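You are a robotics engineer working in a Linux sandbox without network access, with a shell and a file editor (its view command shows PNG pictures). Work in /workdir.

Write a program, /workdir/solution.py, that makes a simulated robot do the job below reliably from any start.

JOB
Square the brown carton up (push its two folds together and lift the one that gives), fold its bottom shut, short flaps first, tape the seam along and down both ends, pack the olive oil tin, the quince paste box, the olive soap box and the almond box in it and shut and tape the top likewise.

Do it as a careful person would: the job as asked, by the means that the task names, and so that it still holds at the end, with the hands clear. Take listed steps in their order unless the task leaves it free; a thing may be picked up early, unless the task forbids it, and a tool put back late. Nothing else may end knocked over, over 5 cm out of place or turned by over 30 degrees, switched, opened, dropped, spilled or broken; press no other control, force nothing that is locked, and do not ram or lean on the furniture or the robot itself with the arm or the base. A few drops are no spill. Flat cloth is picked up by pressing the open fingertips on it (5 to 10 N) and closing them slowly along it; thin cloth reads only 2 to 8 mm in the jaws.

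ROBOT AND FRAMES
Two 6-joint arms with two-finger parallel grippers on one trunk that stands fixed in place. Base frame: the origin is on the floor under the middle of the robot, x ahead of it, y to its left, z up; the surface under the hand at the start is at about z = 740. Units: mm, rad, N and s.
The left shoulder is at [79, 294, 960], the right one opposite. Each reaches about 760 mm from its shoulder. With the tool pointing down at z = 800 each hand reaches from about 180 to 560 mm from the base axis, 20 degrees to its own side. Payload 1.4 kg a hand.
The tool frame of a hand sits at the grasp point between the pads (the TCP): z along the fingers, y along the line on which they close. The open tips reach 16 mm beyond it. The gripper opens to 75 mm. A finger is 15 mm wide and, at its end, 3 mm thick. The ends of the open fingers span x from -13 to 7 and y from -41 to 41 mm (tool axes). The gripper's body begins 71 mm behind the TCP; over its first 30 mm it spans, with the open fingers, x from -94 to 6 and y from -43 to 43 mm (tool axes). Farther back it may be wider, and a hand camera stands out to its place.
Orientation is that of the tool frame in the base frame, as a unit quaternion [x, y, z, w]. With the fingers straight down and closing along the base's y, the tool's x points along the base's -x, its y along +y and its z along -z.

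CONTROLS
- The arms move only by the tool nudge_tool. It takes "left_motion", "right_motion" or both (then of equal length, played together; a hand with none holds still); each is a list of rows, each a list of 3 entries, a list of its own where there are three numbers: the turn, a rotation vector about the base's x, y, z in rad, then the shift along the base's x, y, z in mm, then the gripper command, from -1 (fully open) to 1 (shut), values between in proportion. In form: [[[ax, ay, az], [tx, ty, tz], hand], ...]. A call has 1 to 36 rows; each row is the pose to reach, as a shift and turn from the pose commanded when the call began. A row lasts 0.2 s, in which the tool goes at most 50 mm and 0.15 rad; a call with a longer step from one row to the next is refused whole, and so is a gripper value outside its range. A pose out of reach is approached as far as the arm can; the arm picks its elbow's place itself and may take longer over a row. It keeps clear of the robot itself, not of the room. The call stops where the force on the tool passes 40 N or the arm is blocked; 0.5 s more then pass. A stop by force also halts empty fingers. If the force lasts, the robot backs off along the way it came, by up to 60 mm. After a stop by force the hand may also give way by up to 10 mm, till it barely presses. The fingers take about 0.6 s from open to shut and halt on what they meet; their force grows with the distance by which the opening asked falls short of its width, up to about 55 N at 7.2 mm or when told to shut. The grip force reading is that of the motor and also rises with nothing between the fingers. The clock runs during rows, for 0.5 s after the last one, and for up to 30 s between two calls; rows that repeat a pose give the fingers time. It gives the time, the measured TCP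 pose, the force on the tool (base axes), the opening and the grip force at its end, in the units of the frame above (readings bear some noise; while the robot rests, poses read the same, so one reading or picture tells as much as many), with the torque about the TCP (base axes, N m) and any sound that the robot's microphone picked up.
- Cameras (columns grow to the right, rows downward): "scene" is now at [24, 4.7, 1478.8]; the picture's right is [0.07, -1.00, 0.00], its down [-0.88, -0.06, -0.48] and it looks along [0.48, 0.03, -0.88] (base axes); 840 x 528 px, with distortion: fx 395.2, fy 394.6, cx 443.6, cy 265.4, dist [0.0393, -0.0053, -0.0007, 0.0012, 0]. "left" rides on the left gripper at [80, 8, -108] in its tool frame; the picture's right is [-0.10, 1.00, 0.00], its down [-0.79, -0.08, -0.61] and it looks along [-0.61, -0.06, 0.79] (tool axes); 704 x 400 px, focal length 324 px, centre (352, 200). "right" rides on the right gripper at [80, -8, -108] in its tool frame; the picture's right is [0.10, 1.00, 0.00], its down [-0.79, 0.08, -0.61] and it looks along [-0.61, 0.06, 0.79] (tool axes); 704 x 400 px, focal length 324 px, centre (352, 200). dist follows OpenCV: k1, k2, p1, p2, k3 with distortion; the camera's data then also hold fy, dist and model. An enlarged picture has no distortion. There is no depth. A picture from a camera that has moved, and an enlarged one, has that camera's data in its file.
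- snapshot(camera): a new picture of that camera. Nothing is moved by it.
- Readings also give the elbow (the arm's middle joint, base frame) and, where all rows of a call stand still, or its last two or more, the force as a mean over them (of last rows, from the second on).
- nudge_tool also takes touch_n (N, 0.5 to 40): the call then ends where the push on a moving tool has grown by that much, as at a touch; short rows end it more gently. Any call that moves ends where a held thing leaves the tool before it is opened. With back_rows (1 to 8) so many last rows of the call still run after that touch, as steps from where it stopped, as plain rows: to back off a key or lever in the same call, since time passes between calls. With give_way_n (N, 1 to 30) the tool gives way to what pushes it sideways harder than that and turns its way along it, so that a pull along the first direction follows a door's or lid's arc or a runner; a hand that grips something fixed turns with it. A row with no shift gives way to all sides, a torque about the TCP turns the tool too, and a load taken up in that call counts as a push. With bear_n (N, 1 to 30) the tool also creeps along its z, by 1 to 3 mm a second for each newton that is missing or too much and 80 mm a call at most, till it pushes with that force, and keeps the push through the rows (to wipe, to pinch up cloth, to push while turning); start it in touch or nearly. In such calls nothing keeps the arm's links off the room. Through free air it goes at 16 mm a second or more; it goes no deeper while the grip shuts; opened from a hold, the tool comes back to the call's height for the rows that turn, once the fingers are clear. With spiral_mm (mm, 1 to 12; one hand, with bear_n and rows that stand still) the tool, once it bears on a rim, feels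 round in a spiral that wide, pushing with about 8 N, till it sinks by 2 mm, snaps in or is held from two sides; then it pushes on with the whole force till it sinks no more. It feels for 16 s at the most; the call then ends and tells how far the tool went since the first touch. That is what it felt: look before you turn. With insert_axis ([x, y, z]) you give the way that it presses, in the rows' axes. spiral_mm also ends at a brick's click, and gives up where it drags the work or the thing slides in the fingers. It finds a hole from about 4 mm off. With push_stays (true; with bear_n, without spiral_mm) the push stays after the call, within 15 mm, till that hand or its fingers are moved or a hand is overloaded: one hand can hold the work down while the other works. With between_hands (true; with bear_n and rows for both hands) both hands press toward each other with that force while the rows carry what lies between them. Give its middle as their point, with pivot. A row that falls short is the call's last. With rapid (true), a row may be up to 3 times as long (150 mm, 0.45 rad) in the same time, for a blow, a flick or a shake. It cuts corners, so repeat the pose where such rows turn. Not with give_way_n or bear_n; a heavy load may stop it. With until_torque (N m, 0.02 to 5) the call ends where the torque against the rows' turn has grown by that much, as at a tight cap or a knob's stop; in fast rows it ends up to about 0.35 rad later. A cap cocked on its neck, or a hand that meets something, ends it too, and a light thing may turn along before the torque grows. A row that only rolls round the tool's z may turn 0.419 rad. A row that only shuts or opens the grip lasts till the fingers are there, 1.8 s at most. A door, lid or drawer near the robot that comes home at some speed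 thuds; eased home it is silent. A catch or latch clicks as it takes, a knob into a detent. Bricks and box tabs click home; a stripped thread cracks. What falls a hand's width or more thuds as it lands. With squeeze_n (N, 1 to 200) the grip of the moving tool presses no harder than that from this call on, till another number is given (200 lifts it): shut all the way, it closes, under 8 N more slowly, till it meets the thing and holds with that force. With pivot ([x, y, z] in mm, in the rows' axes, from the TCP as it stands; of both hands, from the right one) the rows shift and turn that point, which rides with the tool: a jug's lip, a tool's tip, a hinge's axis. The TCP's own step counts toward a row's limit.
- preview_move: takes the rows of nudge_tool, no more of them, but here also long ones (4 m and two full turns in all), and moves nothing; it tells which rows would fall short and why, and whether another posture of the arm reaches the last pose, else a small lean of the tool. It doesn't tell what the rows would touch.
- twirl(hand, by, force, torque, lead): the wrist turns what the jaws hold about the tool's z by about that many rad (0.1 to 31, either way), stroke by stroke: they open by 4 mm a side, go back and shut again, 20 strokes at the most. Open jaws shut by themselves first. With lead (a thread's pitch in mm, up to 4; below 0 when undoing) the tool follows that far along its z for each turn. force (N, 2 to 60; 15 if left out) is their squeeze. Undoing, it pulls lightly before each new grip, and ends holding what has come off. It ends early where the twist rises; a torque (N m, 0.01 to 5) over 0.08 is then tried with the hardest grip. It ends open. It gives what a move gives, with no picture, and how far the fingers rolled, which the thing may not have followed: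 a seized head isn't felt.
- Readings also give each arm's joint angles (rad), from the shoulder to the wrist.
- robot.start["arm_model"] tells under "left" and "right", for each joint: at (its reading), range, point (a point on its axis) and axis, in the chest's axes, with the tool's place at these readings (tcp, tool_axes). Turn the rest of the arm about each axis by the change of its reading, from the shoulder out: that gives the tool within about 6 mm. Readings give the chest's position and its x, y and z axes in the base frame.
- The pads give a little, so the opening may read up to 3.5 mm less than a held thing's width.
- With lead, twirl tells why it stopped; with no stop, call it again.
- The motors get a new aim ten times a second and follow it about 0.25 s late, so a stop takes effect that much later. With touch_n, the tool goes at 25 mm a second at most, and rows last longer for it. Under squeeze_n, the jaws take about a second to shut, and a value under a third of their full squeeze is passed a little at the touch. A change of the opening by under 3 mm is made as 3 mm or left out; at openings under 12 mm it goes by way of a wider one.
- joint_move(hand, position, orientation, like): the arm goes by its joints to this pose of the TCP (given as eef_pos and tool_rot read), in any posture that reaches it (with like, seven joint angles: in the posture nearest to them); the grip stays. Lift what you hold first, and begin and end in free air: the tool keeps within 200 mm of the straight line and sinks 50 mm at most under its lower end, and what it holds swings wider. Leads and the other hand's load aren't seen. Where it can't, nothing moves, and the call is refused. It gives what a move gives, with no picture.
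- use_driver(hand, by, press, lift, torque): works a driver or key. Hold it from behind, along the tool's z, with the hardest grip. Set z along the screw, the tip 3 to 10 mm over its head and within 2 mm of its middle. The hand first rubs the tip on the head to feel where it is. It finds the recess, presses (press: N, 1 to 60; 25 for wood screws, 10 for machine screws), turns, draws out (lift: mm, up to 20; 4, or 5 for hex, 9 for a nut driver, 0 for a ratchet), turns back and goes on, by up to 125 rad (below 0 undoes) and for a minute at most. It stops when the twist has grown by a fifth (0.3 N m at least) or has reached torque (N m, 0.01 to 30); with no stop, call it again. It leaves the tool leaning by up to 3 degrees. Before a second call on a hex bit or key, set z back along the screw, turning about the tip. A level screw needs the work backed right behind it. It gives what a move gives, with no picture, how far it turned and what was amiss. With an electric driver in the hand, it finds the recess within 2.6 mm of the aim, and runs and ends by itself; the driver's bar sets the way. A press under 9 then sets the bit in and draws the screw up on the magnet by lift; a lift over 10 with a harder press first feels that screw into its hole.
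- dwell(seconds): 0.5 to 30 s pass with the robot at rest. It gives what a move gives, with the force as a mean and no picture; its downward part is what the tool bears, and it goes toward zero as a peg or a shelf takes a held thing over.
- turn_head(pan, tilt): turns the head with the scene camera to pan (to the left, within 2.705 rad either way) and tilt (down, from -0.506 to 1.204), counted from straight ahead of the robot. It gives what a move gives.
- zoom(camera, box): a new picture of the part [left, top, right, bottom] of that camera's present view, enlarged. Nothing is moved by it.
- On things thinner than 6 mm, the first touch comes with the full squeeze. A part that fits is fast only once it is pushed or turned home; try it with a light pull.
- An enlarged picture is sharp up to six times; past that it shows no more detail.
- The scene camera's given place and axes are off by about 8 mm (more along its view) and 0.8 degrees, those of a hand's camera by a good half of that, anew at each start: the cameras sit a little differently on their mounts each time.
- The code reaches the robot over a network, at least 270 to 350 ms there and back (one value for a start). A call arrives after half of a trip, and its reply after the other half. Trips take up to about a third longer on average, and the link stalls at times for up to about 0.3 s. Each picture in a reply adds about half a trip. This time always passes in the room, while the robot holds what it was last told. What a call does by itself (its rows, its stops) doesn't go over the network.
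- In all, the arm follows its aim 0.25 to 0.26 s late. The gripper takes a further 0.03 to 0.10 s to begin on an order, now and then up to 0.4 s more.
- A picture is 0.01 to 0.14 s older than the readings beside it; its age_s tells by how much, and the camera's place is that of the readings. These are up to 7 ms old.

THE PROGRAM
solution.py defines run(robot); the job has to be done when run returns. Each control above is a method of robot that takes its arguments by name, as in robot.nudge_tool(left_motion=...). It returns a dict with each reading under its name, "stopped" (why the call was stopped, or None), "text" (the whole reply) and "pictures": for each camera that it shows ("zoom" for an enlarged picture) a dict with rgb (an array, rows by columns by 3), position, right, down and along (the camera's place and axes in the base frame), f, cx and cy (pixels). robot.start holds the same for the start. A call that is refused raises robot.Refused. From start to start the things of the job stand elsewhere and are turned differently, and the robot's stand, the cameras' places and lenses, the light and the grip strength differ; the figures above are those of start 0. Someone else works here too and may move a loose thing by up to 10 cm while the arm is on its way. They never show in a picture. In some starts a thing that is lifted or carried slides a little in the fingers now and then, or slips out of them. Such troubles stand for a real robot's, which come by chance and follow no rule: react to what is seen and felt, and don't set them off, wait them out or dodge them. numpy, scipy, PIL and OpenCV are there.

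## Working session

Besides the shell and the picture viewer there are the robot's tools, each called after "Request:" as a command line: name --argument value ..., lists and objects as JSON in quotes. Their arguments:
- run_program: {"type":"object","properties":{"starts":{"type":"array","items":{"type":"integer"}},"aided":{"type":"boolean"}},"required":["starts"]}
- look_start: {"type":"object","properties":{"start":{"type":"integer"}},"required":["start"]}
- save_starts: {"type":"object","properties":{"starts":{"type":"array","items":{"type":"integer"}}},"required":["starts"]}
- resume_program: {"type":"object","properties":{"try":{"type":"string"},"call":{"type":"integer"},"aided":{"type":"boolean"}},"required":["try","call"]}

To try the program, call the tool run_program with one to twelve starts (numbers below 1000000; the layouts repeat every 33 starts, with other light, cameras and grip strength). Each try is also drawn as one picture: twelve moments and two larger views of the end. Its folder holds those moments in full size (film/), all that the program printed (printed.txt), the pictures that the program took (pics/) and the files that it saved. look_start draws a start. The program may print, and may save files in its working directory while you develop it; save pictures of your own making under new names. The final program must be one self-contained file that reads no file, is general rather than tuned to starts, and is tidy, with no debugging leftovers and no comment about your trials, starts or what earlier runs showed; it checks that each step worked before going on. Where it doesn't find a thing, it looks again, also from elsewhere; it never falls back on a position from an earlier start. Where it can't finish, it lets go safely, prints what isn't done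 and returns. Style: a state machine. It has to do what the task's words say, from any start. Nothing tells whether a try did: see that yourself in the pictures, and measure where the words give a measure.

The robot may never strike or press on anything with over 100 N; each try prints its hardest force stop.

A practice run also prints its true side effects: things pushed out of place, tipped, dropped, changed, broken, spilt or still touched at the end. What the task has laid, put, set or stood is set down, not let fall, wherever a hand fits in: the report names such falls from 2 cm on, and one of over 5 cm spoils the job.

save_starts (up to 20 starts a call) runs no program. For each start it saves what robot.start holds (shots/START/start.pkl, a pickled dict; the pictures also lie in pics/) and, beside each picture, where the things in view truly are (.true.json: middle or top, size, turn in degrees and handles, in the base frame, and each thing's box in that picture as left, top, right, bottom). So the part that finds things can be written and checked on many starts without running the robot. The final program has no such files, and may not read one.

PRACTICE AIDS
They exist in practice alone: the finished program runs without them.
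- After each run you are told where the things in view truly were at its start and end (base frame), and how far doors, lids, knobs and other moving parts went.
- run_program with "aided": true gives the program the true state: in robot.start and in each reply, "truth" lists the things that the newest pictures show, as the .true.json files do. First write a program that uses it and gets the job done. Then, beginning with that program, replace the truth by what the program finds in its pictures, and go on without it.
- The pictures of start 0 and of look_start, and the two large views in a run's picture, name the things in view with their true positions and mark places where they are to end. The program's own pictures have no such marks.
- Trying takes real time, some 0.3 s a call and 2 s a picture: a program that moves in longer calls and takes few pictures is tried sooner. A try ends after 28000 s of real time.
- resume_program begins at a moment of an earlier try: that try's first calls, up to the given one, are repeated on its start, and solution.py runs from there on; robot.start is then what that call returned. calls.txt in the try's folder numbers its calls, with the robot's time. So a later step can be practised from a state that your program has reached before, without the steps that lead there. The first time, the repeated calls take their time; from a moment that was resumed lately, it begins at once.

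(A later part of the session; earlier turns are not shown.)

```bash
cd /workdir; cat src/g_job.py
```

```text
# ---------------------------------------------------------------------------------------------- the job

class End(NamedTuple):
    """An end of the carton while it is up, and how the carton is handled then."""
    name: str
    hinge: float
    short_limits: dict
    brace: float
    folding: Place
    taping: Place


BOTTOM = End('bottom', 916.5, {'left': 152, 'right': 152}, 8.5, Place(470, -80, 6), Place(430, -72, 53))
TOP = End('top', 843.0, {'left': 152, 'right': 108}, 6.0, Place(474, -80, 4), Place(452, -72, 52))
TUMBLING = Place(460, -40, 10)
FLAPS_UP, SHORT_BENT = (0, 0, 0, 0), (0, 0, 30, 30)
SHORT_IN, FAR_IN, LONG_IN, TAPED = (0, 0, 90, 90), (0, 47, 90, 90), (47, 47, 90, 90), (90, 90, 90, 90)


class Job:
    """The state machine. Each state looks, checks what was done before, acts, and names the next state."""

    VISITS = {'clear': 20, 'fetch': 9, 'pack': 30, 'stow': 12, 'take_gun': 16, 'lay_gun': 10, 'turn_over': 8}

    def __init__(self, robot):
        self.arms, self.eyes = Arms(robot), Eyes(robot)
        self.gun = TapeGun(self.arms)
        self.corner = self.work = self.parking = self.gun_place = self.gun_home = self.carton = self.doubted = None
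        self.card, self.goods, self.shape, self.tries = [], {}, [FLAT], {}
        self.end, self.flaps, self.opening, self.far, self.strips = BOTTOM, FLAPS_UP, 0.0, 780.0, 0
        self.whole = self.sealed = False
        self.packed = []

    def run(self):
        state, visits = 'survey', Counter()
        while state != 'done':
            visits[state, self.end.name] += 1
            if visits[state, self.end.name] > self.VISITS.get(state, 6):
                return self.give_up(state)
            try:
                state = self.step(state)
            except Trouble as trouble:
                print(f'{state}: {trouble}')
                self.let_go()
        print('Done.')

    def step(self, state):
        return getattr(self, state)()

    def give_up(self, state):
        with suppress(Trouble):
            self.put_gun_back()
        self.let_go()
        left = [f'taping the {end.name}' for end in (BOTTOM, TOP)[self.end is TOP:] if not (end is self.end and self.sealed)]
        left += [f'packing the {good.name}' for good in GOODS if good not in self.packed]
        print(f'Stopped in the state "{state}". Not done: {", ".join(left) or "putting the tape gun back"}.')

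    # ---- moving about

    def height(self, points):
        """How high a hand must keep at these points on its way."""
        heights = np.full(len(points), TABLE + 65)
        if self.carton:
            corners, local = np.concatenate(self.shape), self.carton.local(points)
            over = np.all((local > corners.min(0) - 25) & (local < corners.max(0) + 25), axis=1, where=(True, True, False))
            heights[over] = max(corners[:, 2].max() + 25, TABLE + 65)
        return heights

    def go(self, goals, **options):
        self.arms.travel(goals, self.height, **options)

    def rest(self):
        """Takes the hands out of the view. With the tape gun, the right one waits beyond the carton's right end."""
        poses = dict(REST)
        if self.gun.held():
            poses['right'] = self.gun.over(Top(self.end.taping, self.end.hinge), -185, 65, 86)
        goals = {hand: pose for hand, pose in poses.items() if norm(self.arms.told[hand].p - pose.p) > 1}
        if goals:
            self.go(goals, turn=29 if self.gun.held() else 41)
        for hand in goals:
            self.arms.anchor(hand)

    def let_go(self):
        """Takes the load off, opens the fingers and draws the hands back. The tape gun stays in the hand."""
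        arms = self.arms
        slack = {hand: arms.pose(hand).opened(min(arms.gap(hand) + 25, OPEN)) for hand in SIDE}
        if self.gun.held():
            slack['right'] = slack['right'].opened(SHUT)
        with suppress(Trouble):
            arms.move(slack, hold=3, squeeze_n=200)
            arms.move({hand: pose.moved(45 * Z - 30 * pose.R[:, 2]) for hand, pose in slack.items()}, speed=80)
        with suppress(Trouble):
            self.rest()

    def approach(self, goals, solids, **options):
        """Takes the hands to a thing that was just seen. Tells whether it is still there."""
        before = self.eyes.last
        self.go(goals, **options)
        corners = np.concatenate(solids)
        confirmed = np.shape(self.doubted) == corners.shape and np.abs(self.doubted - corners).max() < 6
        moved = self.eyes.again().bared(before, solids) > 6 and not confirmed
        self.doubted = corners if moved else None
        return not moved

    # ---- looking

    def solids(self, but=None):
        things = {good: placed(place, [good.solid()]) for good, place in self.goods.items()}
        things['card'] = self.card
        if self.carton:
            things['carton'] = placed(self.carton, self.shape)
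        if self.gun_place:
            things['gun'] = self.gun.solids() if self.gun.held() else gun_solids(self.gun_place)
        return [solid for thing, solids in things.items() if thing != but for solid in solids]

    def hidden(self, view, but=None):
        """Where in a view a thing can't be: on another one, or off the table. Its rim counts half for the goods."""
        near, left = self.corner
        if but in GOODS:
            zones = [block((near - out, left - 1350, TABLE), (830, left + out, TABLE + 5 * out)) for out in (0, 10)]
        else:
            zones = [block((near - 90, left - 1350, TABLE), (near + 600, left + 45, TABLE + 50))]
        table = np.mean([view.mask([zone]) for zone in zones], 0)
        return np.maximum(1 - table, view.mask(self.solids(but), 3 * view.mm(zones[0][0])))

    def search(self, name, finder, least, around=None):
        """Runs a finder on a close view round some solids, then on whole views with the head turned about."""
        views = [lambda: self.eyes.close_up(np.concatenate(around), 50)] if around else []
        for look in views + [lambda pan=pan: self.eyes.view(pan) for pan in (0.0, -0.45, 0.45)]:
            grade, *found = finder(look())
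            if grade > least:
                return found
        raise Trouble(f'the {name} is not to be seen')

    def see_flat(self):
        self.carton, = self.search('flat carton', lambda view: find_flat(view, self.hidden(view, 'carton')), 0.7,
                                   self.carton and placed(self.carton, [FLAT]))

    def see_gun(self):
        self.gun_place, = self.search('tape gun', lambda view: find_gun(view, self.hidden(view, 'gun')), 0.4,
                                      self.gun_place and gun_solids(self.gun_place))

    def spot_good(self, good, view):
        """Looks for a good where it was last, then everywhere, lying flat or on its edge."""
        hidden, found = self.hidden(view, good), []
        for seeds, shape in product(([self.goods[good].xy] if good in self.goods else [], None), (good, good.on_edge())):
            found.append(find_good(view, shape, hidden, seeds))
            if found[-1][0] > (0.62 if seeds else 0.75):
                break
        return max(found, key=lambda result: result[0])

    def see_good(self, good, view=None):
        grade, place = self.spot_good(good, view) if view else (0, None)
        if grade < 0.55:
            last = good in self.goods and placed(self.goods[good], [good.solid()])
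            place, = self.search(good.name, lambda view: self.spot_good(good, view), 0.5, last)
        self.goods[good] = place

    def see_goods(self, goods):
        view = self.eyes.view()
        for good in sorted(goods, key=(ALMOND, TIN, QUINCE, SOAP).index):
            self.see_good(good, view)

    def fit(self, view, shape, values=(), steps=()):
        starts = [(self.carton.x + x, self.carton.y + y, self.carton.yaw + yaw, *values)
                  for x in range(-100, 101, 50) for y in range(-100, 101, 50) for yaw in (-30, 0, 30)]
        return fit_carton(view, self.hidden(view, 'carton'), shape, starts, steps)

    def see_carton(self, shape, values=(), steps=()):
        """Finds the opened carton by the outline that shape(*values) gives it."""
        self.rest()
        self.carton, values = self.search('carton', lambda view: self.fit(view, shape, values, steps), 0.6,
                                          placed(self.carton, shape(*values)))
        self.shape = shape(*values)
        return values

    def see_standing(self):
        self.see_carton(lambda: standing(self.end.hinge, self.flaps))
        return Top(self.carton, self.end.hinge)

    def see_long_flaps(self):
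        angle, = self.see_carton(lambda angle: standing(self.end.hinge, (angle, angle, 90, 90)), [70], [14])
        self.flaps = TAPED if angle > 72 else LONG_IN
        return Top(self.carton, self.end.hinge)

    def on_its_side(self, otherwise):
        """Finds the carton, and tells whether its outline is that of one on its side or the other."""
        def finder(view):
            return max((*self.fit(view, lambda: shape)[:2], shape is ON_SIDE) for shape in (ON_SIDE, otherwise))

        self.rest()
        self.carton, lying = self.search('carton', finder, 0.6, placed(self.carton, ON_SIDE + otherwise))
        self.shape = ON_SIDE if lying else otherwise
        return lying

    def see_roller(self):
        roller, G = self.gun.felt()
        grade, place = find_roller(self.eyes.close_up(np.concatenate(self.gun.solids()), 60), roller, G)
        return place if grade > 0.6 else None

    # ---- steps that several states share

    def shift_good(self, shift):
        good, goal, carried = shift
        self.see_good(good)
        start = self.goods[good]
        if carried:
            if self.take_good(good):
                put_down(self.arms, good, goal)
                self.goods[good] = goal
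        else:
            spot, gap = drag_spot(good, start)
            track = [start.toward(goal, share).at(*spot, TABLE + good.height) for share in np.linspace(0, 1, 7)]
            if self.approach({'left': drag_pose('left', track[0] + 70 * Z, gap)}, placed(start, [good.solid()])):
                drag(self.arms, {'left': track}, 8, gap)
                self.goods[good] = goal

    def take_good(self, good):
        place = self.goods[good]
        there = self.approach({'left': grasp_pose(place, TABLE + good.height + 65).opened(OPEN)}, placed(place, [good.solid()]))
        if there:
            take(self.arms, good, place)
        return there

    def count_in(self, good):
        del self.goods[good]
        self.packed.append(good)

    def put_gun_back(self, for_good=True):
        """Lays the gun where it was. While it is still needed, it stays turned so that the hand gets at it well."""
        if self.gun.held():
            self.gun.unbend()
            berth = self.gun.berth(self.gun_home)
            self.go({'right': self.gun.lying(berth, 100)}, turn=29)
            self.gun.lay(berth, (berth.yaw - self.gun_home.yaw) * for_good)

    def brought(self, goal, mm=16, degrees=7):
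        """Tells whether the standing carton is at a place, and moves it there if it is not."""
        tries = self.tries.get(goal, 0)
        if self.carton.near(goal, mm + 3 * tries, degrees + tries):
            return True
        self.tries[goal] = tries + 1
        if self.end is TOP and self.carton.near(goal, 35, 12):
            goal = self.carton.toward(goal, 1.6)
        body, top, clamp = placed(self.carton, self.shape[:1]), Top(self.carton, self.end.hinge), Clamp(self.arms, 0, 885, 8.5)
        if self.end is TOP and self.approach({'left': top.towing(self.flaps[1], 36, back=65)}, body):
            tow(self.arms, top, self.flaps[1], goal)
            self.carton = goal
        if self.end is BOTTOM and self.approach(clamp.hover(self.carton), body):
            clamp.slide(self.carton, goal)
            self.carton = goal
        return False

    # ---- the states

    def survey(self):
        self.rest()
        self.eyes.calibrate()
        view = self.eyes.view()
        self.corner = find_table(view)
        self.see_flat()
        self.card = find_card(view, view.mask(self.solids('card')))
        self.far = min([780] + [corners[:, 0].min() - 6 for corners in self.card])
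        self.see_gun()
        self.see_goods(GOODS)
        gun_side = np.concatenate(gun_solids(self.gun_place))[:, 1].max()
        self.work = Place(min(508, self.far - 128), max(np.clip(self.corner[1] - 440, -105, -60), gun_side + 285), 0)
        self.parking = Parking(self.corner, self.work, flat_patch(self.carton), [])
        return 'clear'

    def clear(self):
        """Puts the goods aside."""
        self.rest()
        self.see_goods(self.goods)
        shift = self.parking.next_shift(self.goods)
        if shift is None:
            return 'fetch'
        self.shift_good(shift)
        return 'clear'

    def fetch(self):
        """Slides the flat carton between the hands."""
        self.rest()
        self.see_flat()
        start, goal = self.carton, self.work.shifted(0, -75)
        if start.near(goal, 18, 6):
            return 'square'
        route = flat_route(start, goal, self.far, np.concatenate(gun_solids(self.gun_place))[:, 1].max() + 15)
        across = rot_z(-(start.yaw + route[-1].yaw) / 2)[:2, 1] * 95
        spots = {hand: across * side for hand, side in SIDE.items()}
        if left_reach(start.shifted(*spots['left'])) > 690:
            spots, route = {'right': (0, 0)}, [place._replace(yaw=start.yaw) for place in route[:5]]
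        tracks = {hand: [place.at(*spot, TABLE + 10) for place in [start] + route] for hand, spot in spots.items()}
        if self.approach({hand: drag_pose(hand, track[0] + 70 * Z) for hand, track in tracks.items()}, placed(start, [FLAT])):
            drag(self.arms, tracks, 7)
            self.carton = route[-1]
        return 'fetch'

    def square(self):
        wall = self.carton.shifted(0, 0 if self.opening else 75)
        squaring = Squaring(self.arms, wall, self.opening)
        if not self.approach(squaring.hover(), placed(self.carton, self.shape)):
            return 'stand' if self.opening else 'fetch'
        squaring.run()
        self.carton, self.shape = wall.shifted(0, 15), sleeve(80)
        return 'stand'

    def stand(self):
        self.opening, = self.see_carton(sleeve, [80], [8])
        if self.opening < 12:
            self.carton, self.shape, self.opening = self.carton.shifted(0, -75), [FLAT], 0.0
            return 'fetch'
        if self.opening < 75:
            return 'square'
        if self.approach({hand: end_flap_pose(hand, self.carton, self.opening, 55, 125) for hand in SIDE},
                         placed(self.carton, self.shape)):
            stand_up(self.arms, self.carton, self.opening, BOTTOM.folding)
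            self.carton, self.shape = BOTTOM.folding, standing(BOTTOM.hinge, FLAPS_UP)
            return 'start_short'
        return 'stand'

    def start_short(self):
        top = self.see_standing()
        if self.approach({hand: top.fork(hand, 0, off=20, up=40) for hand in SIDE}, placed(self.carton, self.shape[:1])):
            start_short(self.arms, top)
            self.flaps = SHORT_BENT
            return 'fold_short'
        return 'start_short'

    def fold_short(self):
        top = self.see_standing()
        if (self.end is BOTTOM or self.brought(self.end.folding)) and self.approach(
                {hand: short_fold(self.arms, top, hand).pose(0, off=30) for hand in SIDE}, placed(self.carton, self.shape[:1])):
            fold_short(self.arms, top, max(self.flaps[2] - 5, 0), self.end.short_limits)
            self.flaps = SHORT_IN
            return 'fold_long'
        return 'fold_short'

    def fold_long(self):
        top, far = self.see_standing(), self.flaps[1]
        if self.approach({'left': top.pinch(far, 50, back=65), 'right': top.prod(-62, 110 if far else 45)},
                         placed(self.carton, self.shape[:1])):
            fold_far(self.arms, top, far)
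            self.flaps = FAR_IN
            fold_near(self.arms, top, self.end.brace)
            self.flaps = LONG_IN
            return 'take_gun'
        return 'fold_long'

    def take_gun(self):
        if self.gun.held():
            return 'lay_gun' if self.sealed else 'tape'
        self.see_standing()
        if self.sealed or (self.end is TOP and self.flaps == TAPED) or self.brought(self.end.taping, 20, 8):
            self.see_gun()
            if self.approach({'right': self.gun.over_handle(self.gun_place)}, gun_solids(self.gun_place)[:1]):
                self.gun_home = self.gun_home or self.gun_place
                self.gun.take(self.gun_place)
        return 'take_gun'

    def tape(self):
        self.rest()
        if not self.gun.held() or (roller := self.see_roller()) is None:
            return 'lay_gun'
        self.gun.correct(roller)
        eye = self.eyes.last.eye
        top = self.see_long_flaps()
        if not self.carton.near(self.end.taping, 45, 13):
            return 'lay_gun'
        if not self.approach({'left': top.astride(100, 0, gap=OPEN)}, placed(self.carton, self.shape[:1])):
            return 'tape'
        self.strips += 1
        self.whole = Taping(self.gun, top, eye, min(5.3 + 0.7 * self.strips, 7.5)).run()
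        return 'check_tape'

    def check_tape(self):
        self.see_long_flaps()
        holds = self.flaps == TAPED and tape_holds(self.eyes.last, self.carton, self.end.hinge)
        self.sealed = holds and (self.whole or self.strips >= 4)
        return 'lay_gun' if self.sealed else 'tape'

    def lay_gun(self):
        last = self.sealed and self.end is TOP
        self.put_gun_back(last)
        self.rest()
        self.see_gun()
        if not self.sealed:
            return 'take_gun'
        now, home = (place.shifted(*GUN_CENTRE) for place in (self.gun_place, self.gun_home))
        if last:
            return 'done' if now.near(home, 42, 26) else 'take_gun'
        return 'turn_over' if now.near(home, 70, 55) else 'take_gun'

    def turn_over(self):
        if self.on_its_side(standing(BOTTOM.hinge, TAPED)):
            return 'turn_upright'
        clamp, goal = Clamp(self.arms, -50, 860, 12), TUMBLING.shifted(-40, 0)
        if self.brought(TUMBLING, 30, 12) and self.approach(clamp.hover(self.carton), placed(self.carton, self.shape[:1])):
            clamp.tumble(self.carton, goal.shifted(47, 0), 950, 870)
            self.carton, self.shape = goal, ON_SIDE
        return 'turn_over'

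    def turn_upright(self):
        clamp, goal, upright_shape = Clamp(self.arms, -35, 803, 11), Place(440, -10, 4), standing(TOP.hinge, FLAPS_UP)
        if self.on_its_side(upright_shape):
            if self.approach(clamp.hover(self.carton), placed(self.carton, self.shape)):
                clamp.tumble(self.carton, goal.shifted(20, 0), 878, 830)
                self.carton, self.shape = goal, upright_shape
            return 'turn_upright'
        self.end, self.flaps, self.strips, self.sealed = TOP, FLAPS_UP, 0, False
        patch = Patch(*PACKING, HALF_WIDE, HALF_LONG + 5)
        self.parking = Parking(self.corner, None, patch, [patch])
        return 'pack'

    def pack(self):
        self.see_standing()
        if not self.goods:
            return 'fold_short'
        if self.brought(PACKING, 14, 6):
            self.see_goods(self.goods)
            if shift := self.parking.next_shift(self.goods):
                self.shift_good(shift)
            else:
                self.see_good(next_good(self.goods))
                if self.take_good(next_good(self.goods)):
                    return 'stow'
        return 'pack'

    def stow(self):
        good = next_good(self.goods)
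        stowing = Stowing(self.arms, good, self.carton)
        try:
            stowing.bring_in()
            stowing.set_down()
        except Trouble as trouble:
            print(f'stow: {trouble}')
            with suppress(Trouble):
                stowing.back_out()
                check_held(self.arms, good)
                put_down(self.arms, good, self.goods[good])
            self.let_go()
            return 'look_for_good'
        self.count_in(good)
        return 'pack'

    def look_for_good(self):
        """A good left the hand on its way. The carton's near row is out of sight: it is there unless it lies outside."""
        good = next_good(self.goods)
        self.see_standing()
        for pan in (0.0, 0.45):
            grade, place = self.spot_good(good, self.eyes.view(pan))
            if grade > 0.55 and self.parking.rim(good, place) > 0 and place.x < self.far - 25:
                self.goods[good] = place
                return 'pack'
        self.count_in(good)
        return 'pack'


def run(robot):
    Job(robot).run()
```

```bash
cd /workdir; cat src/z_dev.py; cat lg; cat sh; ls dev; ls runs/156_start69
```

```text
import sys, builtins, pickle, json, io, traceback
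np.set_printoptions(suppress=True,precision=1,linewidth=200)
def print(*a):
    with open('log.txt','a') as f: builtins.print(*a,file=f)
class Spy:
    def __init__(s,robot): s._r=robot; s.start=robot.start; s.Refused=robot.Refused; s.n=0; s.truth={}; s.tag=''; s.t=0; s.job=None; s.all={}
    def __getattr__(s,name):
        f=getattr(s._r,name)
        def call(**k):
            s.n+=1; r=f(**k); s.t=r.get('t',s.t)
            if name in('snapshot','zoom'):
                tr=r.get('truth',[]); tr=tr if isinstance(tr,list) else tr.get('things',[])
                s.truth={t['name']:t for t in tr}; s.all.update(s.truth); j=s.job
                with open('shots.jsonl','a') as o: o.write(json.dumps(dict(n=s.n,tag=s.tag,end=j.end.name,mount=j.eyes.mount.tolist(),white=None if j.eyes.white is None else j.eyes.white.tolist(),truth=s.truth,carton=j.carton and list(map(float,j.carton)),poses={h:[j.arms.pose(h).p.tolist(),j.arms.pose(h).R.tolist()] for h in SIDE}))+'\n')
            elif name!='turn_head':
                ex=[l[:110] if 'reach' not in l else l[:260] for l in r['text'].split('\n') if l and not l.startswith(('stops so','t:','left_','right_','chest','head pan','left joints','right joints'))]
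                if ex: print('   >>',s.n,*ex)
            return r
        return call
class P_(pickle.Pickler):
    def persistent_id(s,o):
        if isinstance(o,Spy): return 'spy'
        if isinstance(o,type) and globals().get(o.__name__) is o and o.__module__==__name__: return o.__name__
        if o is BOTTOM: return 'BOTTOM'
        if o is TOP: return 'TOP'
def true_carton(T):
    f=T.get('brown carton')
    if not f: return None
    p=Place(*f['centre'][:2],wrap(f['yaw']+90)); z=f['centre'][2]
    w=rot_z(p.yaw)@X; p=p._replace(yaw=wrap(p.yaw,180))
    if z<760: return Place(p.x,p.y,wrap(f['yaw']+90)) if abs(f['tilt'])<45 and 'flat' in T else p
    if z>880: return p
    return p.shifted(76.7 if z>840 else -76.7,0)
def flaps(T): return ' '.join(''.join(w[0] for w in n.split()[2:])+f"={t['now']:.0f}" for n,t in sorted(T.items()) if 'now' in t and 'carton' in n)
class Dev(Job):
    same=0
    def step(s,state):
        spy=s.arms.robot; spy.tag=state
        with open(f'state_{spy.n}.pkl','wb') as f: P_(f).dump((state,s.__dict__,spy.all))
        print(f'[{spy.n} t{spy.t:.0f}]',state)
        if STOP and STOP==state+(':'+s.end.name)*(':' in STOP) and spy.n>RESUME[1]: s.rest(); s.eyes.close_up(np.concatenate(placed(s.carton,s.shape))); print('   ',true_carton(spy.truth) and vec(*true_carton(spy.truth)),flaps(spy.truth)); return 'done'
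        s.same=s.same+1 if getattr(s,'prev',0)==(state,len(s.goods)) else 0; s.prev=state,len(s.goods)
        if s.same>(12 if state=='clear' else 5): raise ValueError('loop')
        if s.resumed: state,s.resumed=s.resumed,None; return state
        return super().step(state)
    def let_go(s):
        super().let_go(); s.troubles=getattr(s,'troubles',0)+1
        if s.troubles>=TROUBLES: s.eyes.view(); raise ValueError('troubles')
    def search(s,name,finder,least,around=None):
        def f(v):
            r=finder(v); s.grade=r[0]
            if r[0]<=least: print('    low grade',name,round(r[0],2),r[1] and vec(*r[1]))
            return r
        return super().search(name,f,least,around)
    def cmp(s,name,est,tr,extra='',always=True,per=180):
        if tr is None: print('   ',name,vec(*est),'no truth'); return est
        e=vec(est.x-tr.x,est.y-tr.y,wrap(est.yaw-tr.yaw,per)); bad=norm(e[:2])>8 or abs(e[2])>5
        if always or bad: print('   ',name,vec(*tr).round(),'err',e,f'g{s.grade:.2f}',extra,'BAD'*bool(bad))
        return tr if FIX and (norm(e[:2])>10 or abs(e[2])>8) else est
    def see_flat(s):
        super().see_flat(); t=s.arms.robot.truth.get('brown carton')
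        s.carton=s.cmp('flat',s.carton,t and Place(*t['centre'][:2],t['yaw']).shifted(75,0,90),per=360)
    def see_good(s,g,view=None):
        s.grade=0; super().see_good(g,view); t=s.arms.robot.truth.get(g.name)
        if t: s.goods[g]=s.cmp(g.name,s.goods[g],Place(*t['centre'][:2],t['yaw']),f"tilt{t['tilt']}",False)
    def see_carton(s,*a):
        v=super().see_carton(*a); T=s.arms.robot.truth; s.carton=s.cmp('carton',s.carton,true_carton(T),f"{v if len(v) else ''} t{T.get('brown carton',{}).get('tilt')} {flaps(T)}"); return v
    def on_its_side(s,o):
        v=super().on_its_side(o); T=s.arms.robot.truth; print('    side' if v else '    not side',vec(*s.carton).round(),f'g{s.grade:.2f}',T.get('brown carton',{}).get('centre'),true_carton(T) and vec(*true_carton(T)).round()); return v
    def see_gun(s):
        super().see_gun(); t=s.arms.robot.truth.get('green tape gun')
        s.cmp('gun',s.gun_place.shifted(141,-51,-180),t and Place(*t['centre'][:2],t['yaw']),f"tilt{t and t['tilt']}")
    def shift_good(s,sh):
        print('    shift',sh.good.name,'carry' if sh.carried else 'drag',vec(*s.goods[sh.good]).round(),vec(*sh.goal).round()); super().shift_good(sh)
    def approach(s,*a,**k):
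        r=super().approach(*a,**k)
        if not r: print('    moved!',s.arms.robot.n)
        return r
    def true_roller(s):
        r,G=s.gun.felt(); g=s.arms.robot.truth.get('green tape gun')
        if not g: return None
        psi=bearing(G[:,2])+90; t=rot_z(psi)@X; d=vec(*g['handles'][0])-g['centre']; al=bearing((d@t,d[2]))+8.7
        G2=rot(t,90-g['tilt'])@rot_z(psi-90)@rot_x(al)@np.roll(np.eye(3),1,0); true=vec(*g['centre'])-G2@vec(137,55,0)
        print('    roller off',(true-r)@s.carton.R,'slope',round(al),'tilt',g['tilt']); return true
    def see_roller(s):
        r=super().see_roller(); t=s.true_roller()
        if r is None: print('    no roller')
        elif t is not None:
            e=r-t; ray=unit(t-s.eyes.last.eye); print('    roller err',e@s.carton.R,'across',(e-ray*(e@ray))@s.carton.R)
        return r
def run(robot):
    spy=Spy(robot)
    if RESUME[0]:
        class U(pickle.Unpickler):
            def persistent_load(s,k): return spy if k=='spy' else globals()[k]
        state,d,spy.all=U(open(f'{RESUME[0]}/state_{RESUME[1]}.pkl','rb')).load(); job=Dev.__new__(Dev); job.__dict__={**Job(spy).__dict__,**d}; job.resumed=RESUME[2] or state; job.arms.__dict__.pop('heard',0); job.arms.sounds=set(); job.gun.grip=job.gun.grip if job.gun.held() else GUN_GRIP; spy.n=RESUME[1]
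    else: job=Dev(spy); job.resumed=None
    spy.job=job
    try: job.run()
    except Exception: print(traceback.format_exc()[-(600,60)[isinstance(sys.exc_info()[1],ValueError)]:])
#!/bin/bash
# lg run [lines] : condensed log
for d in /workdir/runs/$1*; do echo "== $(basename $d)"; python3 - $d/log.txt ${2:-200} "${3:-}" <<'P'
import sys,re
out=[];prev=None
for l in open(sys.argv[1]):
    l=l.rstrip()
    if re.search(r'heard: rip(, rip)*$',l) or '^^^' in l or not l.strip(): continue
    if l.startswith('  T ') or l.startswith('    gun') and 'BAD' not in l: continue
    if l.startswith('    gun') and 'BAD' not in l or 'roller err' in l: continue
    l=re.sub(r'out of reach, approached as far as the arm can: row \d+ \(','OOR(',l); l=re.sub(r'\(hand on something outside\).*|\(the readings.*| and [\d.]+ rad\)|\(1 is at the shoulder\)','',l)
    if 'BAD' not in l: l=re.sub(r'err \[.*?\] |t90|\b(r|l|b)w=\d+','',l)
    l=re.sub(r'\s+',' ',l).replace('[ ','[').replace('. ',' ').replace('.]',']').replace('carton [','[')
    k=re.sub(r'[\d.]+','',l)
    if k==prev and 'OOR' in l: continue
    prev=k
    if re.match(r'\w+: ',l): l='!! '+l[:60]
    if l.startswith('[') : out.append(re.sub(r' t\d+\]',']',l))
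    elif out: out[-1]+=' |'+l[:150]
if sys.argv[3]: out=[o for o in out if re.search(sys.argv[3],o)]
print('\n'.join(o[:330] for o in out[-int(sys.argv[2]):]))
P
done
#!/usr/bin/env python3
# sh run cols width call...   montage of the pictures of these calls (fN: film frame; run:call switches the run)
import sys,glob; sys.path.insert(0,'/workdir/dev')
from h import *
r=sys.argv[1]; ims=[]
for c in sys.argv[4:]:
    if ':' in c: r,c=c.split(':')
    if c[0]=='f': fs=[(sorted(glob.glob(f'/workdir/runs/{r}*/film/*'))[int(c[1:])],c)]
    else:
        a,_,b=c.partition('-'); fs=[(s['file'],f"{s['run'][9:]} {s['n']} {s['tag']}") for s in shots(r) if int(a)<=s['n']<=int(b or a)]
    for f,t in fs:
        im=np.array(Image.open(f).convert('RGB')); w=int(sys.argv[3]); ims.append(label(cv2.resize(im,(w,im.shape[0]*w//im.shape[1]),interpolation=cv2.INTER_AREA),t))
save(ims,int(sys.argv[2]))
allsrc.py
camerr.py
col.py
dry.py
dtrace.py
e1.py
e2.py
e3.py
e4.py
e5.py
ed.py
fake.py
ftrace.py
g.py
g1.py
gtrace.py
guard.py
h.py
head.py
k1.py
kin.py
lay.py
lib.py
lookend.py
many.py
p.py
peek.py
plan.txt
reach1.py
rollers.pkl
scan.py
scenes.pkl
sim.py
strace.py
sweep.py
t.py
t1.py
t2.py
t_b.py
t_b2.py
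t_c.py
t_cage.py
t_cal.py
t_card.py
t_col.py
t_defl.py
t_defl2.py
t_false.py
t_find.py
t_good.py
t_gun.py
t_hue.py
t_k.py
t_lean.py
t_mask.py
t_p.py
t_plan.py
t_r.py
t_reach.py
t_roller.py
t_roller2.py
t_roller3.py
t_spot.py
t_stow.py
t_sun.py
t_top.py
t_twist.py
th.py
tips.py
tp.py
tp2.py
trace.py
tstep.py
ttrace.py
vis.py
x.py
x_slip.py
calls.txt
film.png
log.txt
printed.txt
shots.jsonl
solution.py
state_0.pkl
state_113.pkl
state_134.pkl
state_14.pkl
state_147.pkl
state_156.pkl
state_191.pkl
state_193.pkl
state_202.pkl
state_214.pkl
state_223.pkl
state_225.pkl
state_23.pkl
state_233.pkl
state_235.pkl
state_244.pkl
state_254.pkl
state_262.pkl
state_272.pkl
state_281.pkl
state_291.pkl
state_301.pkl
state_312.pkl
state_323.pkl
state_337.pkl
state_345.pkl
state_347.pkl
state_356.pkl
state_371.pkl
state_393.pkl
state_40.pkl
state_403.pkl
state_412.pkl
state_418.pkl
state_427.pkl
state_438.pkl
state_449.pkl
state_460.pkl
state_53.pkl
state_55.pkl
state_63.pkl
state_65.pkl
state_79.pkl
state_91.pkl
state_98.pkl
```

```bash
cd /workdir; cat runs/156_start69/printed.txt | head -40; ./lg 156_start69 12; cat dev/t_p.py; cat dev/ed.py; cat dev/allsrc.py; grep -n "" runs/156_start69/calls.txt | sed -n 400,425p | cut -c1-200
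```

```text
== 156_start69
[356] fold_short | [470 -73 1] g0.78 rtf=-0
[371 0] fold_long | [470 -73 1] g0.86 [-3.4] 
[393] take_gun | [473 -74 0] g0.88 
[403] take_gun | [450 -77 49] g0.92 
[412] take_gun
[412] tape | >> 413 heard: thud stopped in row 16 (right hand): the held thing left the tool; the commanded pose is now the measured one |!! tape: stopped in row 16 (right hand): the held thing left th
[418] tape
[418] lay_gun | low grade tape gun 0.11 [799.3 -131.5 250 ] | low grade tape gun 0.0 [567 544.7 48 ] | low grade tape gun 0.0 [552.8 540.4 64 ] | low grade tape gun 0.0 [561.2 545.7 58 ] |!! lay_gun: the tape gun is not to be seen
[427] lay_gun | low grade tape gun -0.0 [589.3 -202.3 347.5] | low grade tape gun 0.0 [577 544.7 48 ] | low grade tape gun 0.0 [554.9 542.8 62 ] | low grade tape gun 0.0 [563.6 546.8 46 ] |!! lay_gun: the tape gun is not to be seen
[438] lay_gun | low grade tape gun 0.13 [793.8 -124.8 253 ] | low grade tape gun 0.0 [569.9 541.6 52 ] | low grade tape gun 0.0 [551.6 540.7 63.5] | low grade tape gun 0.0 [565 547.7 50 ] |!! lay_gun: the tape gun is not to be seen
[449] lay_gun | low grade tape gun -0.0 [589.9 -201.2 347 ] | low grade tape gun 0.0 [567 542.2 48 ] | low grade tape gun 0.0 [555.7 543.6 60.5] | low grade tape gun 0.0 [560 547 58] |!! lay_gun: the tape gun is not to be seen
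[460] lay_gun | low grade tape gun 0.12 [795.2 -127.6 252 ] | low grade tape gun 0.0 [567 544.1 48 ] | low grade tape gun 0.0 [554.1 541 63 ] | low grade tape gun 0.0 [561.1 547.3 46.5] |!! lay_gun: the tape gun is not to be seen |!! ValueError: troubles
exec(open('/workdir/dev/allsrc.py').read())
np.set_printoptions(precision=0)
g=TapeGun(None)
for end in (BOTTOM,TOP):
    w=g.over(Top(end.taping,end.hinge),-185,65,86); print(end.name,w.p,inverse('right',w))
def show(P,n=''):
    G=P.R@GUN_GRIP_AXES.T; r=P.p-G@GUN_GRIP; pts=np.concatenate([r+S@G.T for S in (ROLL,HANDLE,ROLLER)])
    print(n,P.p,inverse('right',P)[0],'roller',r,'tilt',round(np.degrees(np.arccos(-G[2,2]))),'low',round(pts[:,2].min()),'maxy',round(pts[:,1].max()),'maxx',round(pts[:,0].max()))
home=Place(560,-600,190).shifted(-141,51); a=g.lying(home,100); show(a,'lift')
w=g.over(Top(BOTTOM.taping,BOTTOM.hinge),-185,65,86)
q0,q1=inverse('right',a)[0],inverse('right',w)[0]
for s in np.linspace(0,1,7): show(forward('right',q0+(q1-q0)*s)[0])
for yaw in (220,270,320,360,400):
    p=Place(480,-480,yaw).shifted(-187,38); show(g.lying(p,70),yaw)
top=Top(BOTTOM.taping,BOTTOM.hinge)
for y,z in ((-300,-110),(-260,-100),(-230,0)): show(g.over(top,y,z,86),(y,z))
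def sub(f,*pairs):
    p=f'/workdir/src/{f}.py'; s=open(p).read()
    for a,b in zip(pairs[::2],pairs[1::2]):
        if isinstance(a,tuple):
            i=s.index(a[0]); j=s.index(a[1],i) if a[1] else len(s); s=s[:i]+b+s[j:]
        else:
            assert a in s,(f,a); s=s.replace(a,b)
    open(p,'w').write(s)
exec(''.join(open(f'/workdir/src/{n}.py').read() for n in 'a_base b_pic c_find d_eyes e_plan f_moves g_job'.split()))
np.set_printoptions(suppress=True,precision=2,linewidth=200)
400:400 975.3 s nudge_tool
401:401 976.8 s nudge_tool
402:402 978.4 s nudge_tool
403:403 980.1 s nudge_tool
404:404 986.0 s nudge_tool
405:405 986.3 s zoom
406:406 987.0 s zoom
407:407 993.4 s nudge_tool
408:408 993.8 s zoom
409:409 995.7 s nudge_tool
410:410 997.3 s nudge_tool
411:411 999.6 s nudge_tool
412:412 1002.0 s nudge_tool
413:413 1006.4 s nudge_tool
414:414 1008.3 s nudge_tool
415:415 1010.2 s nudge_tool
416:416 1013.6 s nudge_tool
417:417 1014.7 s joint_move
418:418 1015.8 s joint_move
419:419 1016.1 s zoom
420:420 1017.0 s snapshot
421:421 1019.0 s turn_head
422:422 1019.4 s snapshot
423:423 1021.8 s turn_head
424:424 1022.1 s snapshot
425:425 1024.2 s nudge_tool
```

```bash
cd /workdir; ./lg 156 200 '!!|BAD|Stopped|moved|leant|Done|Error' | cut -c1-220
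```

```text
== 156_start62
[253] pack | [431 13 -5] g0.90 ltf=1 | olive oil tin [419 327 88] err [-8.3 -5.5 5.8] g0.74 tilt0 BAD
[406] tape | >> 407 stopped in row 4 (right hand): the held thing left the tool; the commanded pose is now the measured one |!! tape: stopped in row 4 (right hand): the held thing left the
[461] lay_gun | low grade tape gun 0.39 [564.9 -702.6 177.5] |Done.
== 156_start63
[51] clear | olive oil tin [570 281 0] err [-10.9 -1.5 0 ] g0.00 tilt0 BAD
[153] tape | roller off [21.4 32.7 24.9] slope 103 tilt 87 | [427 -74 56] g0.89 [51.2] bbf=48 fbf=52 ftf=-0 lbf=95 rbf=92 rtf=-0 | >> 170 heard: snap |!! tape: the roller did not get onto the flaps
[184] tape | roller off [-68.4 12 27.3] slope 85 tilt 73 | [157 -107 22] err [111.1 61 5.5] g0.78 [91] t62 bbf=53 btf=-0 bw=92 rbf=91 rw=88 BAD
[197] take_gun | [156 -106 22] err [111.7 59.2 4.4] g0.74 t62 rbf=91 rw=88 BAD | >> 202 left hand OOR(row 2: the arm would meet the robot's body; short by 6.0 mm |!! take_gun: the carton is not between the hands
[210] take_gun | [164 -108 26] err [101.3 72.4 6 ] g0.65 t64 rbf=91 rw=90 BAD | >> 212 left hand OOR(row 22: the arm would meet the robot's body; short by 17.0 mm |!! take_gun: the carton is not between the hands
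[223] take_gun | [113 64 0] err [119.3 -5.2 -0.2] g0.70 t56 lbf=94 ltf=7 lw=87 BAD | >> 228 right hand OOR(row 1: the arm would meet the robot's body; short by 9.0 mm |!! take_gun: the carton is not between the hands
[234] take_gun | [116 66 0] err [122.3 -6.1 0.9] g0.74 t51 lbf=94 ltf=7 lw=87 BAD | >> 239 right hand OOR(row 1: the arm would meet the robot's body; short by 9.0 mm |!! take_gun: the carton is not between the hands
[246] take_gun | [130 57 -9] err [115.1 -36.2 -3.6] g0.70 t58 lbf=94 ltf=7 lw=87 BAD | >> 248 right hand OOR(row 19: the arm would meet the robot's body; short by 6.0 mm |!! take_gun: the carton is not between the hands 
== 156_start64
[120] fold_long | [479 -67 4] g0.89 [83.2]  |!! fold_long: the fingers missed a flap
[129] fold_long | [477 -91 1] g0.89 [42.6] rbf=94 rtf=0  |!! fold_long: the fingers missed a flap
[269] pack | [436 15 -2] g0.92 ltf=0 | olive oil tin [348 324 88] err [-4 -7.1 -0.2] g0.58 tilt0 BAD
[336] pack | [432 15 -4] g0.91 ltf=0 |!! pack: the fingers do not get past the almond box
[433] tape | roller off [-18.8 18.1 -4.1] slope 93 tilt 83 | [451 -81 49] g0.93 [49.4] btf=50 ftf=48 ltf=95 rbf=90 rtf=89  | >> 456 the left forearm leant on something, up to 5 N | >> 463 heard: rip, snap, rip | >> 464 h
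[469] lay_gun |Done.
== 156_start65
[52] clear | almond box [688 -41 10] err [10.6 2.5 -9.2] g0.00 tilt90 BAD | shift olive soap box drag [576 -81 57] [589 248 88]
[63] clear | almond box [688 -41 10] err [5.6 2.5 -10 ] g0.00 tilt90 BAD | shift almond box drag [694 -38 0] [507 124 7] | almond box [688 -41 10] err [4.4 -0.6 -10 ] g0.65 tilt90 BAD
[153] clear | olive oil tin [382 268 90] err [0.5 -1.4 8.2] g0.00 tilt0 BAD
[258] take_gun | [429 -67 54] g0.88  |!! take_gun: the tape gun is not between the fingers
[373 9] pack | [429 18 0] g0.90 ltf=-0 | olive oil tin [383 267 90] err [0.1 -6 9 ] g0.78 tilt0 BAD
[501] fold_long | [470 -72 4] g0.85 [-2.9]  | >> 512 stopped in row 3 (left hand): the arm was blocked; the commanded pose is now the measured one |!! fold_long: stopped in row 3 (left hand): the arm was blocked
[517] fold_long | [477 -73 6] g0.76 [48.7]  | >> 527 stopped in row 3 (left hand): the arm was blocked; the commanded pose is now the measured one |!! fold_long: stopped in row 3 (left hand): the arm was blocked
[532] fold_long | [482 -76 7] g0.75 [36]  | >> 541 stopped in row 7 (left hand): the arm was blocked; the commanded pose is now the measured one |!! fold_long: stopped in row 7 (left hand): the arm was blocked
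[546] fold_long | [486 -87 6] g0.76 [50.4]  | >> 556 stopped in row 3 (left hand): the arm was blocked; the commanded pose is now the measured one |!! fold_long: stopped in row 3 (left hand): the arm was blocked
[561] fold_long | [492 -86 7] g0.76 [49.6]  | >> 570 stopped in row 7 (left hand): the arm was blocked; the commanded pose is now the measured one |!! fold_long: stopped in row 7 (left hand): the arm was blocked |!! Valu
== 156_start66
[274] tape | roller off [1 10.2 -5 ] slope 84 tilt 89 | [393 -78 62] g0.94 [82.2] bbf=90 fbf=90 lbf=92 rbf=94  | >> 302 right hand OOR(row 3: the arm would meet the robot's body; short by 5.0 mm the right forearm leant o
[474] pack | [410 27 -3] g0.90 ltf=0 | olive oil tin [307 343 -135] err [0.2 3.2 -5.2] g0.00 tilt0 BAD | quince paste box [375 277 -141] err [0.6 1.9 -6 ] g0.00 tilt0 BAD | olive oil tin [307 343 -135] err [-3 5.7 -10.5]
[788] lay_gun |Done.
== 156_start67
[135] clear | shift olive oil tin drag [402 266 84] [387 260 83] | olive oil tin [402 261 -99] err [-2.9 4.5 6.8] g0.75 tilt0 BAD
[146] clear | olive oil tin [402 259 -98] err [-1 4.5 6.5] g0.00 tilt0 BAD | shift olive oil tin drag [401 263 88] [388 265 88]
[157] clear |!! ValueError: loop
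== 156_start68
[48] clear | olive oil tin [335 270 -131] err [5.2 4.1 -5.5] g0.00 tilt0 BAD | shift olive soap box drag [600 -84 8] [693 241 38]
[59] clear | olive oil tin [335 270 -131] err [5.2 4.1 -5.5] g0.00 tilt0 BAD
[239] turn_over | not side [414 -45 14] g0.89 [490.0, -25.0, 792.0] [415 -42 13] |!! turn_over: the carton is not between the hands
[249] turn_over | not side [408 -35 10] g0.88 [483.0, -17.0, 792.0] [407 -30 10] |!! turn_over: the carton is not between the hands
[258] turn_over | not side [395 -22 10] g0.86 [470.0, -3.0, 792.0] [394 -16 10] |!! turn_over: the carton is not between the hands
[278] pack | [420 14 -1] g0.76 ltf=12 | olive oil tin [335 270 -131] err [5.9 6.6 -26.5] g0.00 tilt0 BAD
[296] pack | [418 9 -4] err [-0.9 -9 0.1] g0.76 t90 ltf=10 BAD
[314] pack | [421 7 -5] err [-1.1 -8.6 -0.1] g0.76 t90 ltf=10 BAD | shift almond box drag [603 282 48] [396 268 45]
[325] pack | [421 7 -5] err [-1.1 -8.6 -0.2] g0.76 t90 ltf=10 BAD | shift olive soap box drag [699 230 7] [531 237 5]
[336] pack | [421 7 -5] err [-1.1 -8.6 0.1] g0.77 t90 ltf=10 BAD
[378] pack | [421 7 -5] err [-1.1 -8.6 -0.2] g0.65 t90 ltf=12 BAD
[380] fold_short | [421 7 -5] err [-1.1 -8.6 -0.2] g0.65 t90 ltf=12 BAD
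[482] lay_gun |Done.
== 156_start69
[412] tape | >> 413 heard: thud stopped in row 16 (right hand): the held thing left the tool; the commanded pose is now the measured one |!! tape: stopped in row 16 (right hand): the held thing left th
[418] lay_gun | low grade tape gun 0.11 [799.3 -131.5 250 ] | low grade tape gun 0.0 [567 544.7 48 ] | low grade tape gun 0.0 [552.8 540.4 64 ] | low grade tape gun 0.0 [561.2 545.7 58 ] |!! lay_gun: the tape gun is not 
[427] lay_gun | low grade tape gun -0.0 [589.3 -202.3 347.5] | low grade tape gun 0.0 [577 544.7 48 ] | low grade tape gun 0.0 [554.9 542.8 62 ] | low grade tape gun 0.0 [563.6 546.8 46 ] |!! lay_gun: the tape gun is not
[438] lay_gun | low grade tape gun 0.13 [793.8 -124.8 253 ] | low grade tape gun 0.0 [569.9 541.6 52 ] | low grade tape gun 0.0 [551.6 540.7 63.5] | low grade tape gun 0.0 [565 547.7 50 ] |!! lay_gun: the tape gun is not
[449] lay_gun | low grade tape gun -0.0 [589.9 -201.2 347 ] | low grade tape gun 0.0 [567 542.2 48 ] | low grade tape gun 0.0 [555.7 543.6 60.5] | low grade tape gun 0.0 [560 547 58] |!! lay_gun: the tape gun is not to b
[460] lay_gun | low grade tape gun 0.12 [795.2 -127.6 252 ] | low grade tape gun 0.0 [567 544.1 48 ] | low grade tape gun 0.0 [554.1 541 63 ] | low grade tape gun 0.0 [561.1 547.3 46.5] |!! lay_gun: the tape gun is not t
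== 156_start70
[192] tape | roller off [-21.2 2.3 1.6] slope 86 tilt 82 | [430 -69 55] g0.89 [50.8] bbf=47 fbf=50 lbf=95 rbf=92 |!! tape: the roller did not get onto the flaps | >> 222 heard: snap
[259] tape | roller off [-2.6 -0.7 3.3] slope 86 tilt 89 | [427 -71 54] g0.95 [98] bbf=90 fbf=90 lbf=95 rbf=92  |!! tape: the roller did not get onto the flaps | >> 288 heard: snap
[325] tape | roller off [1.5 1.2 1.8] slope 86 tilt 89 | [428 -72 55] g0.95 [98] bbf=90 fbf=90 lbf=95 rbf=92  | >> 344 heard: snap, rip, rip stopped in row 11 (left hand): the force on the tool passed its limit at 40 N  
[351] tape | roller off [-0 2.8 10.3] slope 85 tilt 89 | [402 -50 55] g0.94 [84] bbf=90 fbf=90 rbf=92  | >> 366 heard: snap |!! tape: the tape did not take on the right end |Stopped in the state "tape" Not done: taping t
== 156_start71
[26] clear | shift almond box carry [546 191 176] [534 300 90] |!! clear: the fingers do not get past the almond box
[79] clear | olive oil tin [369 322 -92] err [4.9 3.3 7.2] g0.00 tilt0 BAD
[290] pack | [426 16 -1] g0.91 ltf=-0  | olive oil tin [369 322 -92] err [4.9 3.3 8 ] g0.00 tilt0 BAD | low grade olive oil tin 0.48 [359.5 318 159.8] | olive oil tin [369 322 -92] err [4.9 2.7 7.2] g0.69 tilt0 BAD
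[499] lay_gun |Done.
== 156_start72
[176] tape | >> 177 heard: thud stopped in row 4 (right hand): the held thing left the tool; the commanded pose is now the measured one |!! tape: stopped in row 4 (right hand): the held thing left the
[485] lay_gun |Done.
== 156_start73
[274] pack | [422 21 1] g0.89 ltf=-0 | low grade olive oil tin 0.44 [558.9 273.6 0 ] |!! pack: the fingers do not get past the olive oil tin
[402] fold_long | [467 -69 5] g0.86 [-2.5]  | >> 414 stopped in row 3 (left hand): the arm was blocked; the commanded pose is now the measured one |!! fold_long: stopped in row 3 (left hand): the arm was blocked
[419] fold_long | [472 -68 6] g0.78 [49.6]  | >> 429 stopped in row 3 (left hand): the arm was blocked; the commanded pose is now the measured one |!! fold_long: stopped in row 3 (left hand): the arm was blocked
[434] fold_long | [478 -65 6] g0.78 [49.6]  | >> 444 stopped in row 3 (left hand): the arm was blocked; the commanded pose is now the measured one |!! fold_long: stopped in row 3 (left hand): the arm was blocked
[449] fold_long | [482 -63 7] g0.78 [50]  | >> 459 stopped in row 3 (left hand): the arm was blocked; the commanded pose is now the measured one |!! fold_long: stopped in row 3 (left hand): the arm was blocked
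[464] fold_long | [489 -61 7] g0.79 [49.1]  | >> 474 stopped in row 3 (left hand): the arm was blocked; the commanded pose is now the measured one |!! fold_long: stopped in row 3 (left hand): the arm was blocked |!! Valu
```

```bash
cd /workdir; python3 dev/t_p.py; grep -h "  gun" runs/156*/log.txt | awk '{print $2,$3,$4,$5}' | sort | uniq | head -50
```

```text
bottom [ 599. -194. 1206.] (array([ -1.,  26.,  53.,  28.,  38., -24.]), np.float64(23.49963492865819))
top [ 622. -197. 1135.] (array([ -2.,  26.,  70.,  10.,  39., -23.]), np.float64(36.89797534535511))
lift [ 531. -623.  891.] [-43.  65.  31.  74.  73. 112.] roller [ 715. -576.  913.] tilt 5 low 872 maxy -512 maxx 730
 [ 531. -623.  891.] [-43.  65.  31.  74.  73. 112.] roller [ 715. -576.  913.] tilt 5 low 872 maxy -512 maxx 730
 [ 579. -550.  947.] [-36.  58.  35.  66.  67.  90.] roller [ 707. -416.  989.] tilt 22 low 911 maxy -400 maxx 730
 [ 606. -475. 1000.] [-29.  52.  38.  59.  61.  67.] roller [ 646. -289. 1024.] tilt 39 low 934 maxy -275 maxx 674
 [ 619. -401. 1049.] [-22.  46.  42.  51.  55.  44.] roller [ 573. -218. 1019.] tilt 57 low 948 maxy -202 maxx 666
 [ 622. -330. 1097.] [-15.  39.  46.  43.  50.  22.] roller [ 532. -195.  995.] tilt 72 low 968 maxy -174 maxx 678
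 [ 616. -262. 1148.] [-8. 33. 50. 36. 44. -1.] roller [ 545. -195.  984.] tilt 85 low 969 maxy -168 maxx 657
 [ 599. -194. 1206.] [ -1.  26.  53.  28.  38. -24.] roller [ 600. -183. 1016.] tilt 94 low 1001 maxy -153 maxx 688
220 [ 494. -479.  854.] [-34.  39.  87.  46.  72. 107.] roller [ 660. -387.  874.] tilt 5 low 835 maxy -354 maxx 675
270 [ 481. -472.  851.] [-32.  62.  45.  82.  75.  57.] roller [ 520. -285.  865.] tilt 3 low 831 maxy -271 maxx 534
320 [ 473. -468.  854.] [-34.  71.  31.  89.  55.  -2.] roller [ 351. -322.  875.] tilt 35 low 791 maxy -299 maxx 561
360 [ 476. -485.  848.] [-15.  69.  32.  89. 103. -47.] roller [ 299. -556.  857.] tilt 2 low 828 maxy -417 maxx 569
400 [ 475. -487.  851.] [-14.  65.  40.  85. 105. -53.] roller [ 308. -579.  864.] tilt 3 low 833 maxy -409 maxx 562
(-300, -110) [ 697. -263. 1035.] [ -9.  49.  53.   9.  31. -29.] roller [ 697. -255.  844.] tilt 94 low 829 maxy -225 maxx 786
(-260, -100) [ 665. -239. 1043.] [ -6.  39.  70.   1.  33. -27.] roller [ 666. -230.  853.] tilt 94 low 838 maxy -200 maxx 755
(-230, 0) [ 637. -221. 1143.] [ -5.  32.  58.  18.  35. -26.] roller [ 638. -211.  952.] tilt 94 low 937 maxy -181 maxx 726
[ 417. -651. -12.]
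[ 424. -644. -2.]
[ 426. -645. -2.]
[ 432. -629. 12.]
[ 436. -622. 12.]
[ 443. -629. 12.]
[ 449. -630. 28.]
[ 460. -676. 12.]
[ 482. -608. 22.]
[ 488. -510. 27.]
[ 489. -621. 17.]
[ 490. -610. 21.]
[ 493. -505. 27.]
[ 496. -506. 26.]
[ 497. -501. 26.]
[ 501. -482. 23.]
[ 501. -491. 9.]
[ 534. -614. 7.]
[ 534. -716. 12.]
[ 537. -615. 9.]
[ 541. -643. -11.]
[ 544. -707. 17.]
[ 553. -593. 5.]
[ 556. -584. 18.]
[ 556. -725. 20.]
[ 568. -672. 13.]
[ 611. -603. -5.]
[ 622. -574. 6.]
[ 625. -520. 29.]
[ 629. -573. 6.]
[ 644.3 -578.2 -16.
[ 644.4 -581. -14.5]
[ 646. -712.8 14.
[ 646.2 -713.1 13.
[ 655.7 -717.8 19.
[ 673.1 -733.2 10.
```

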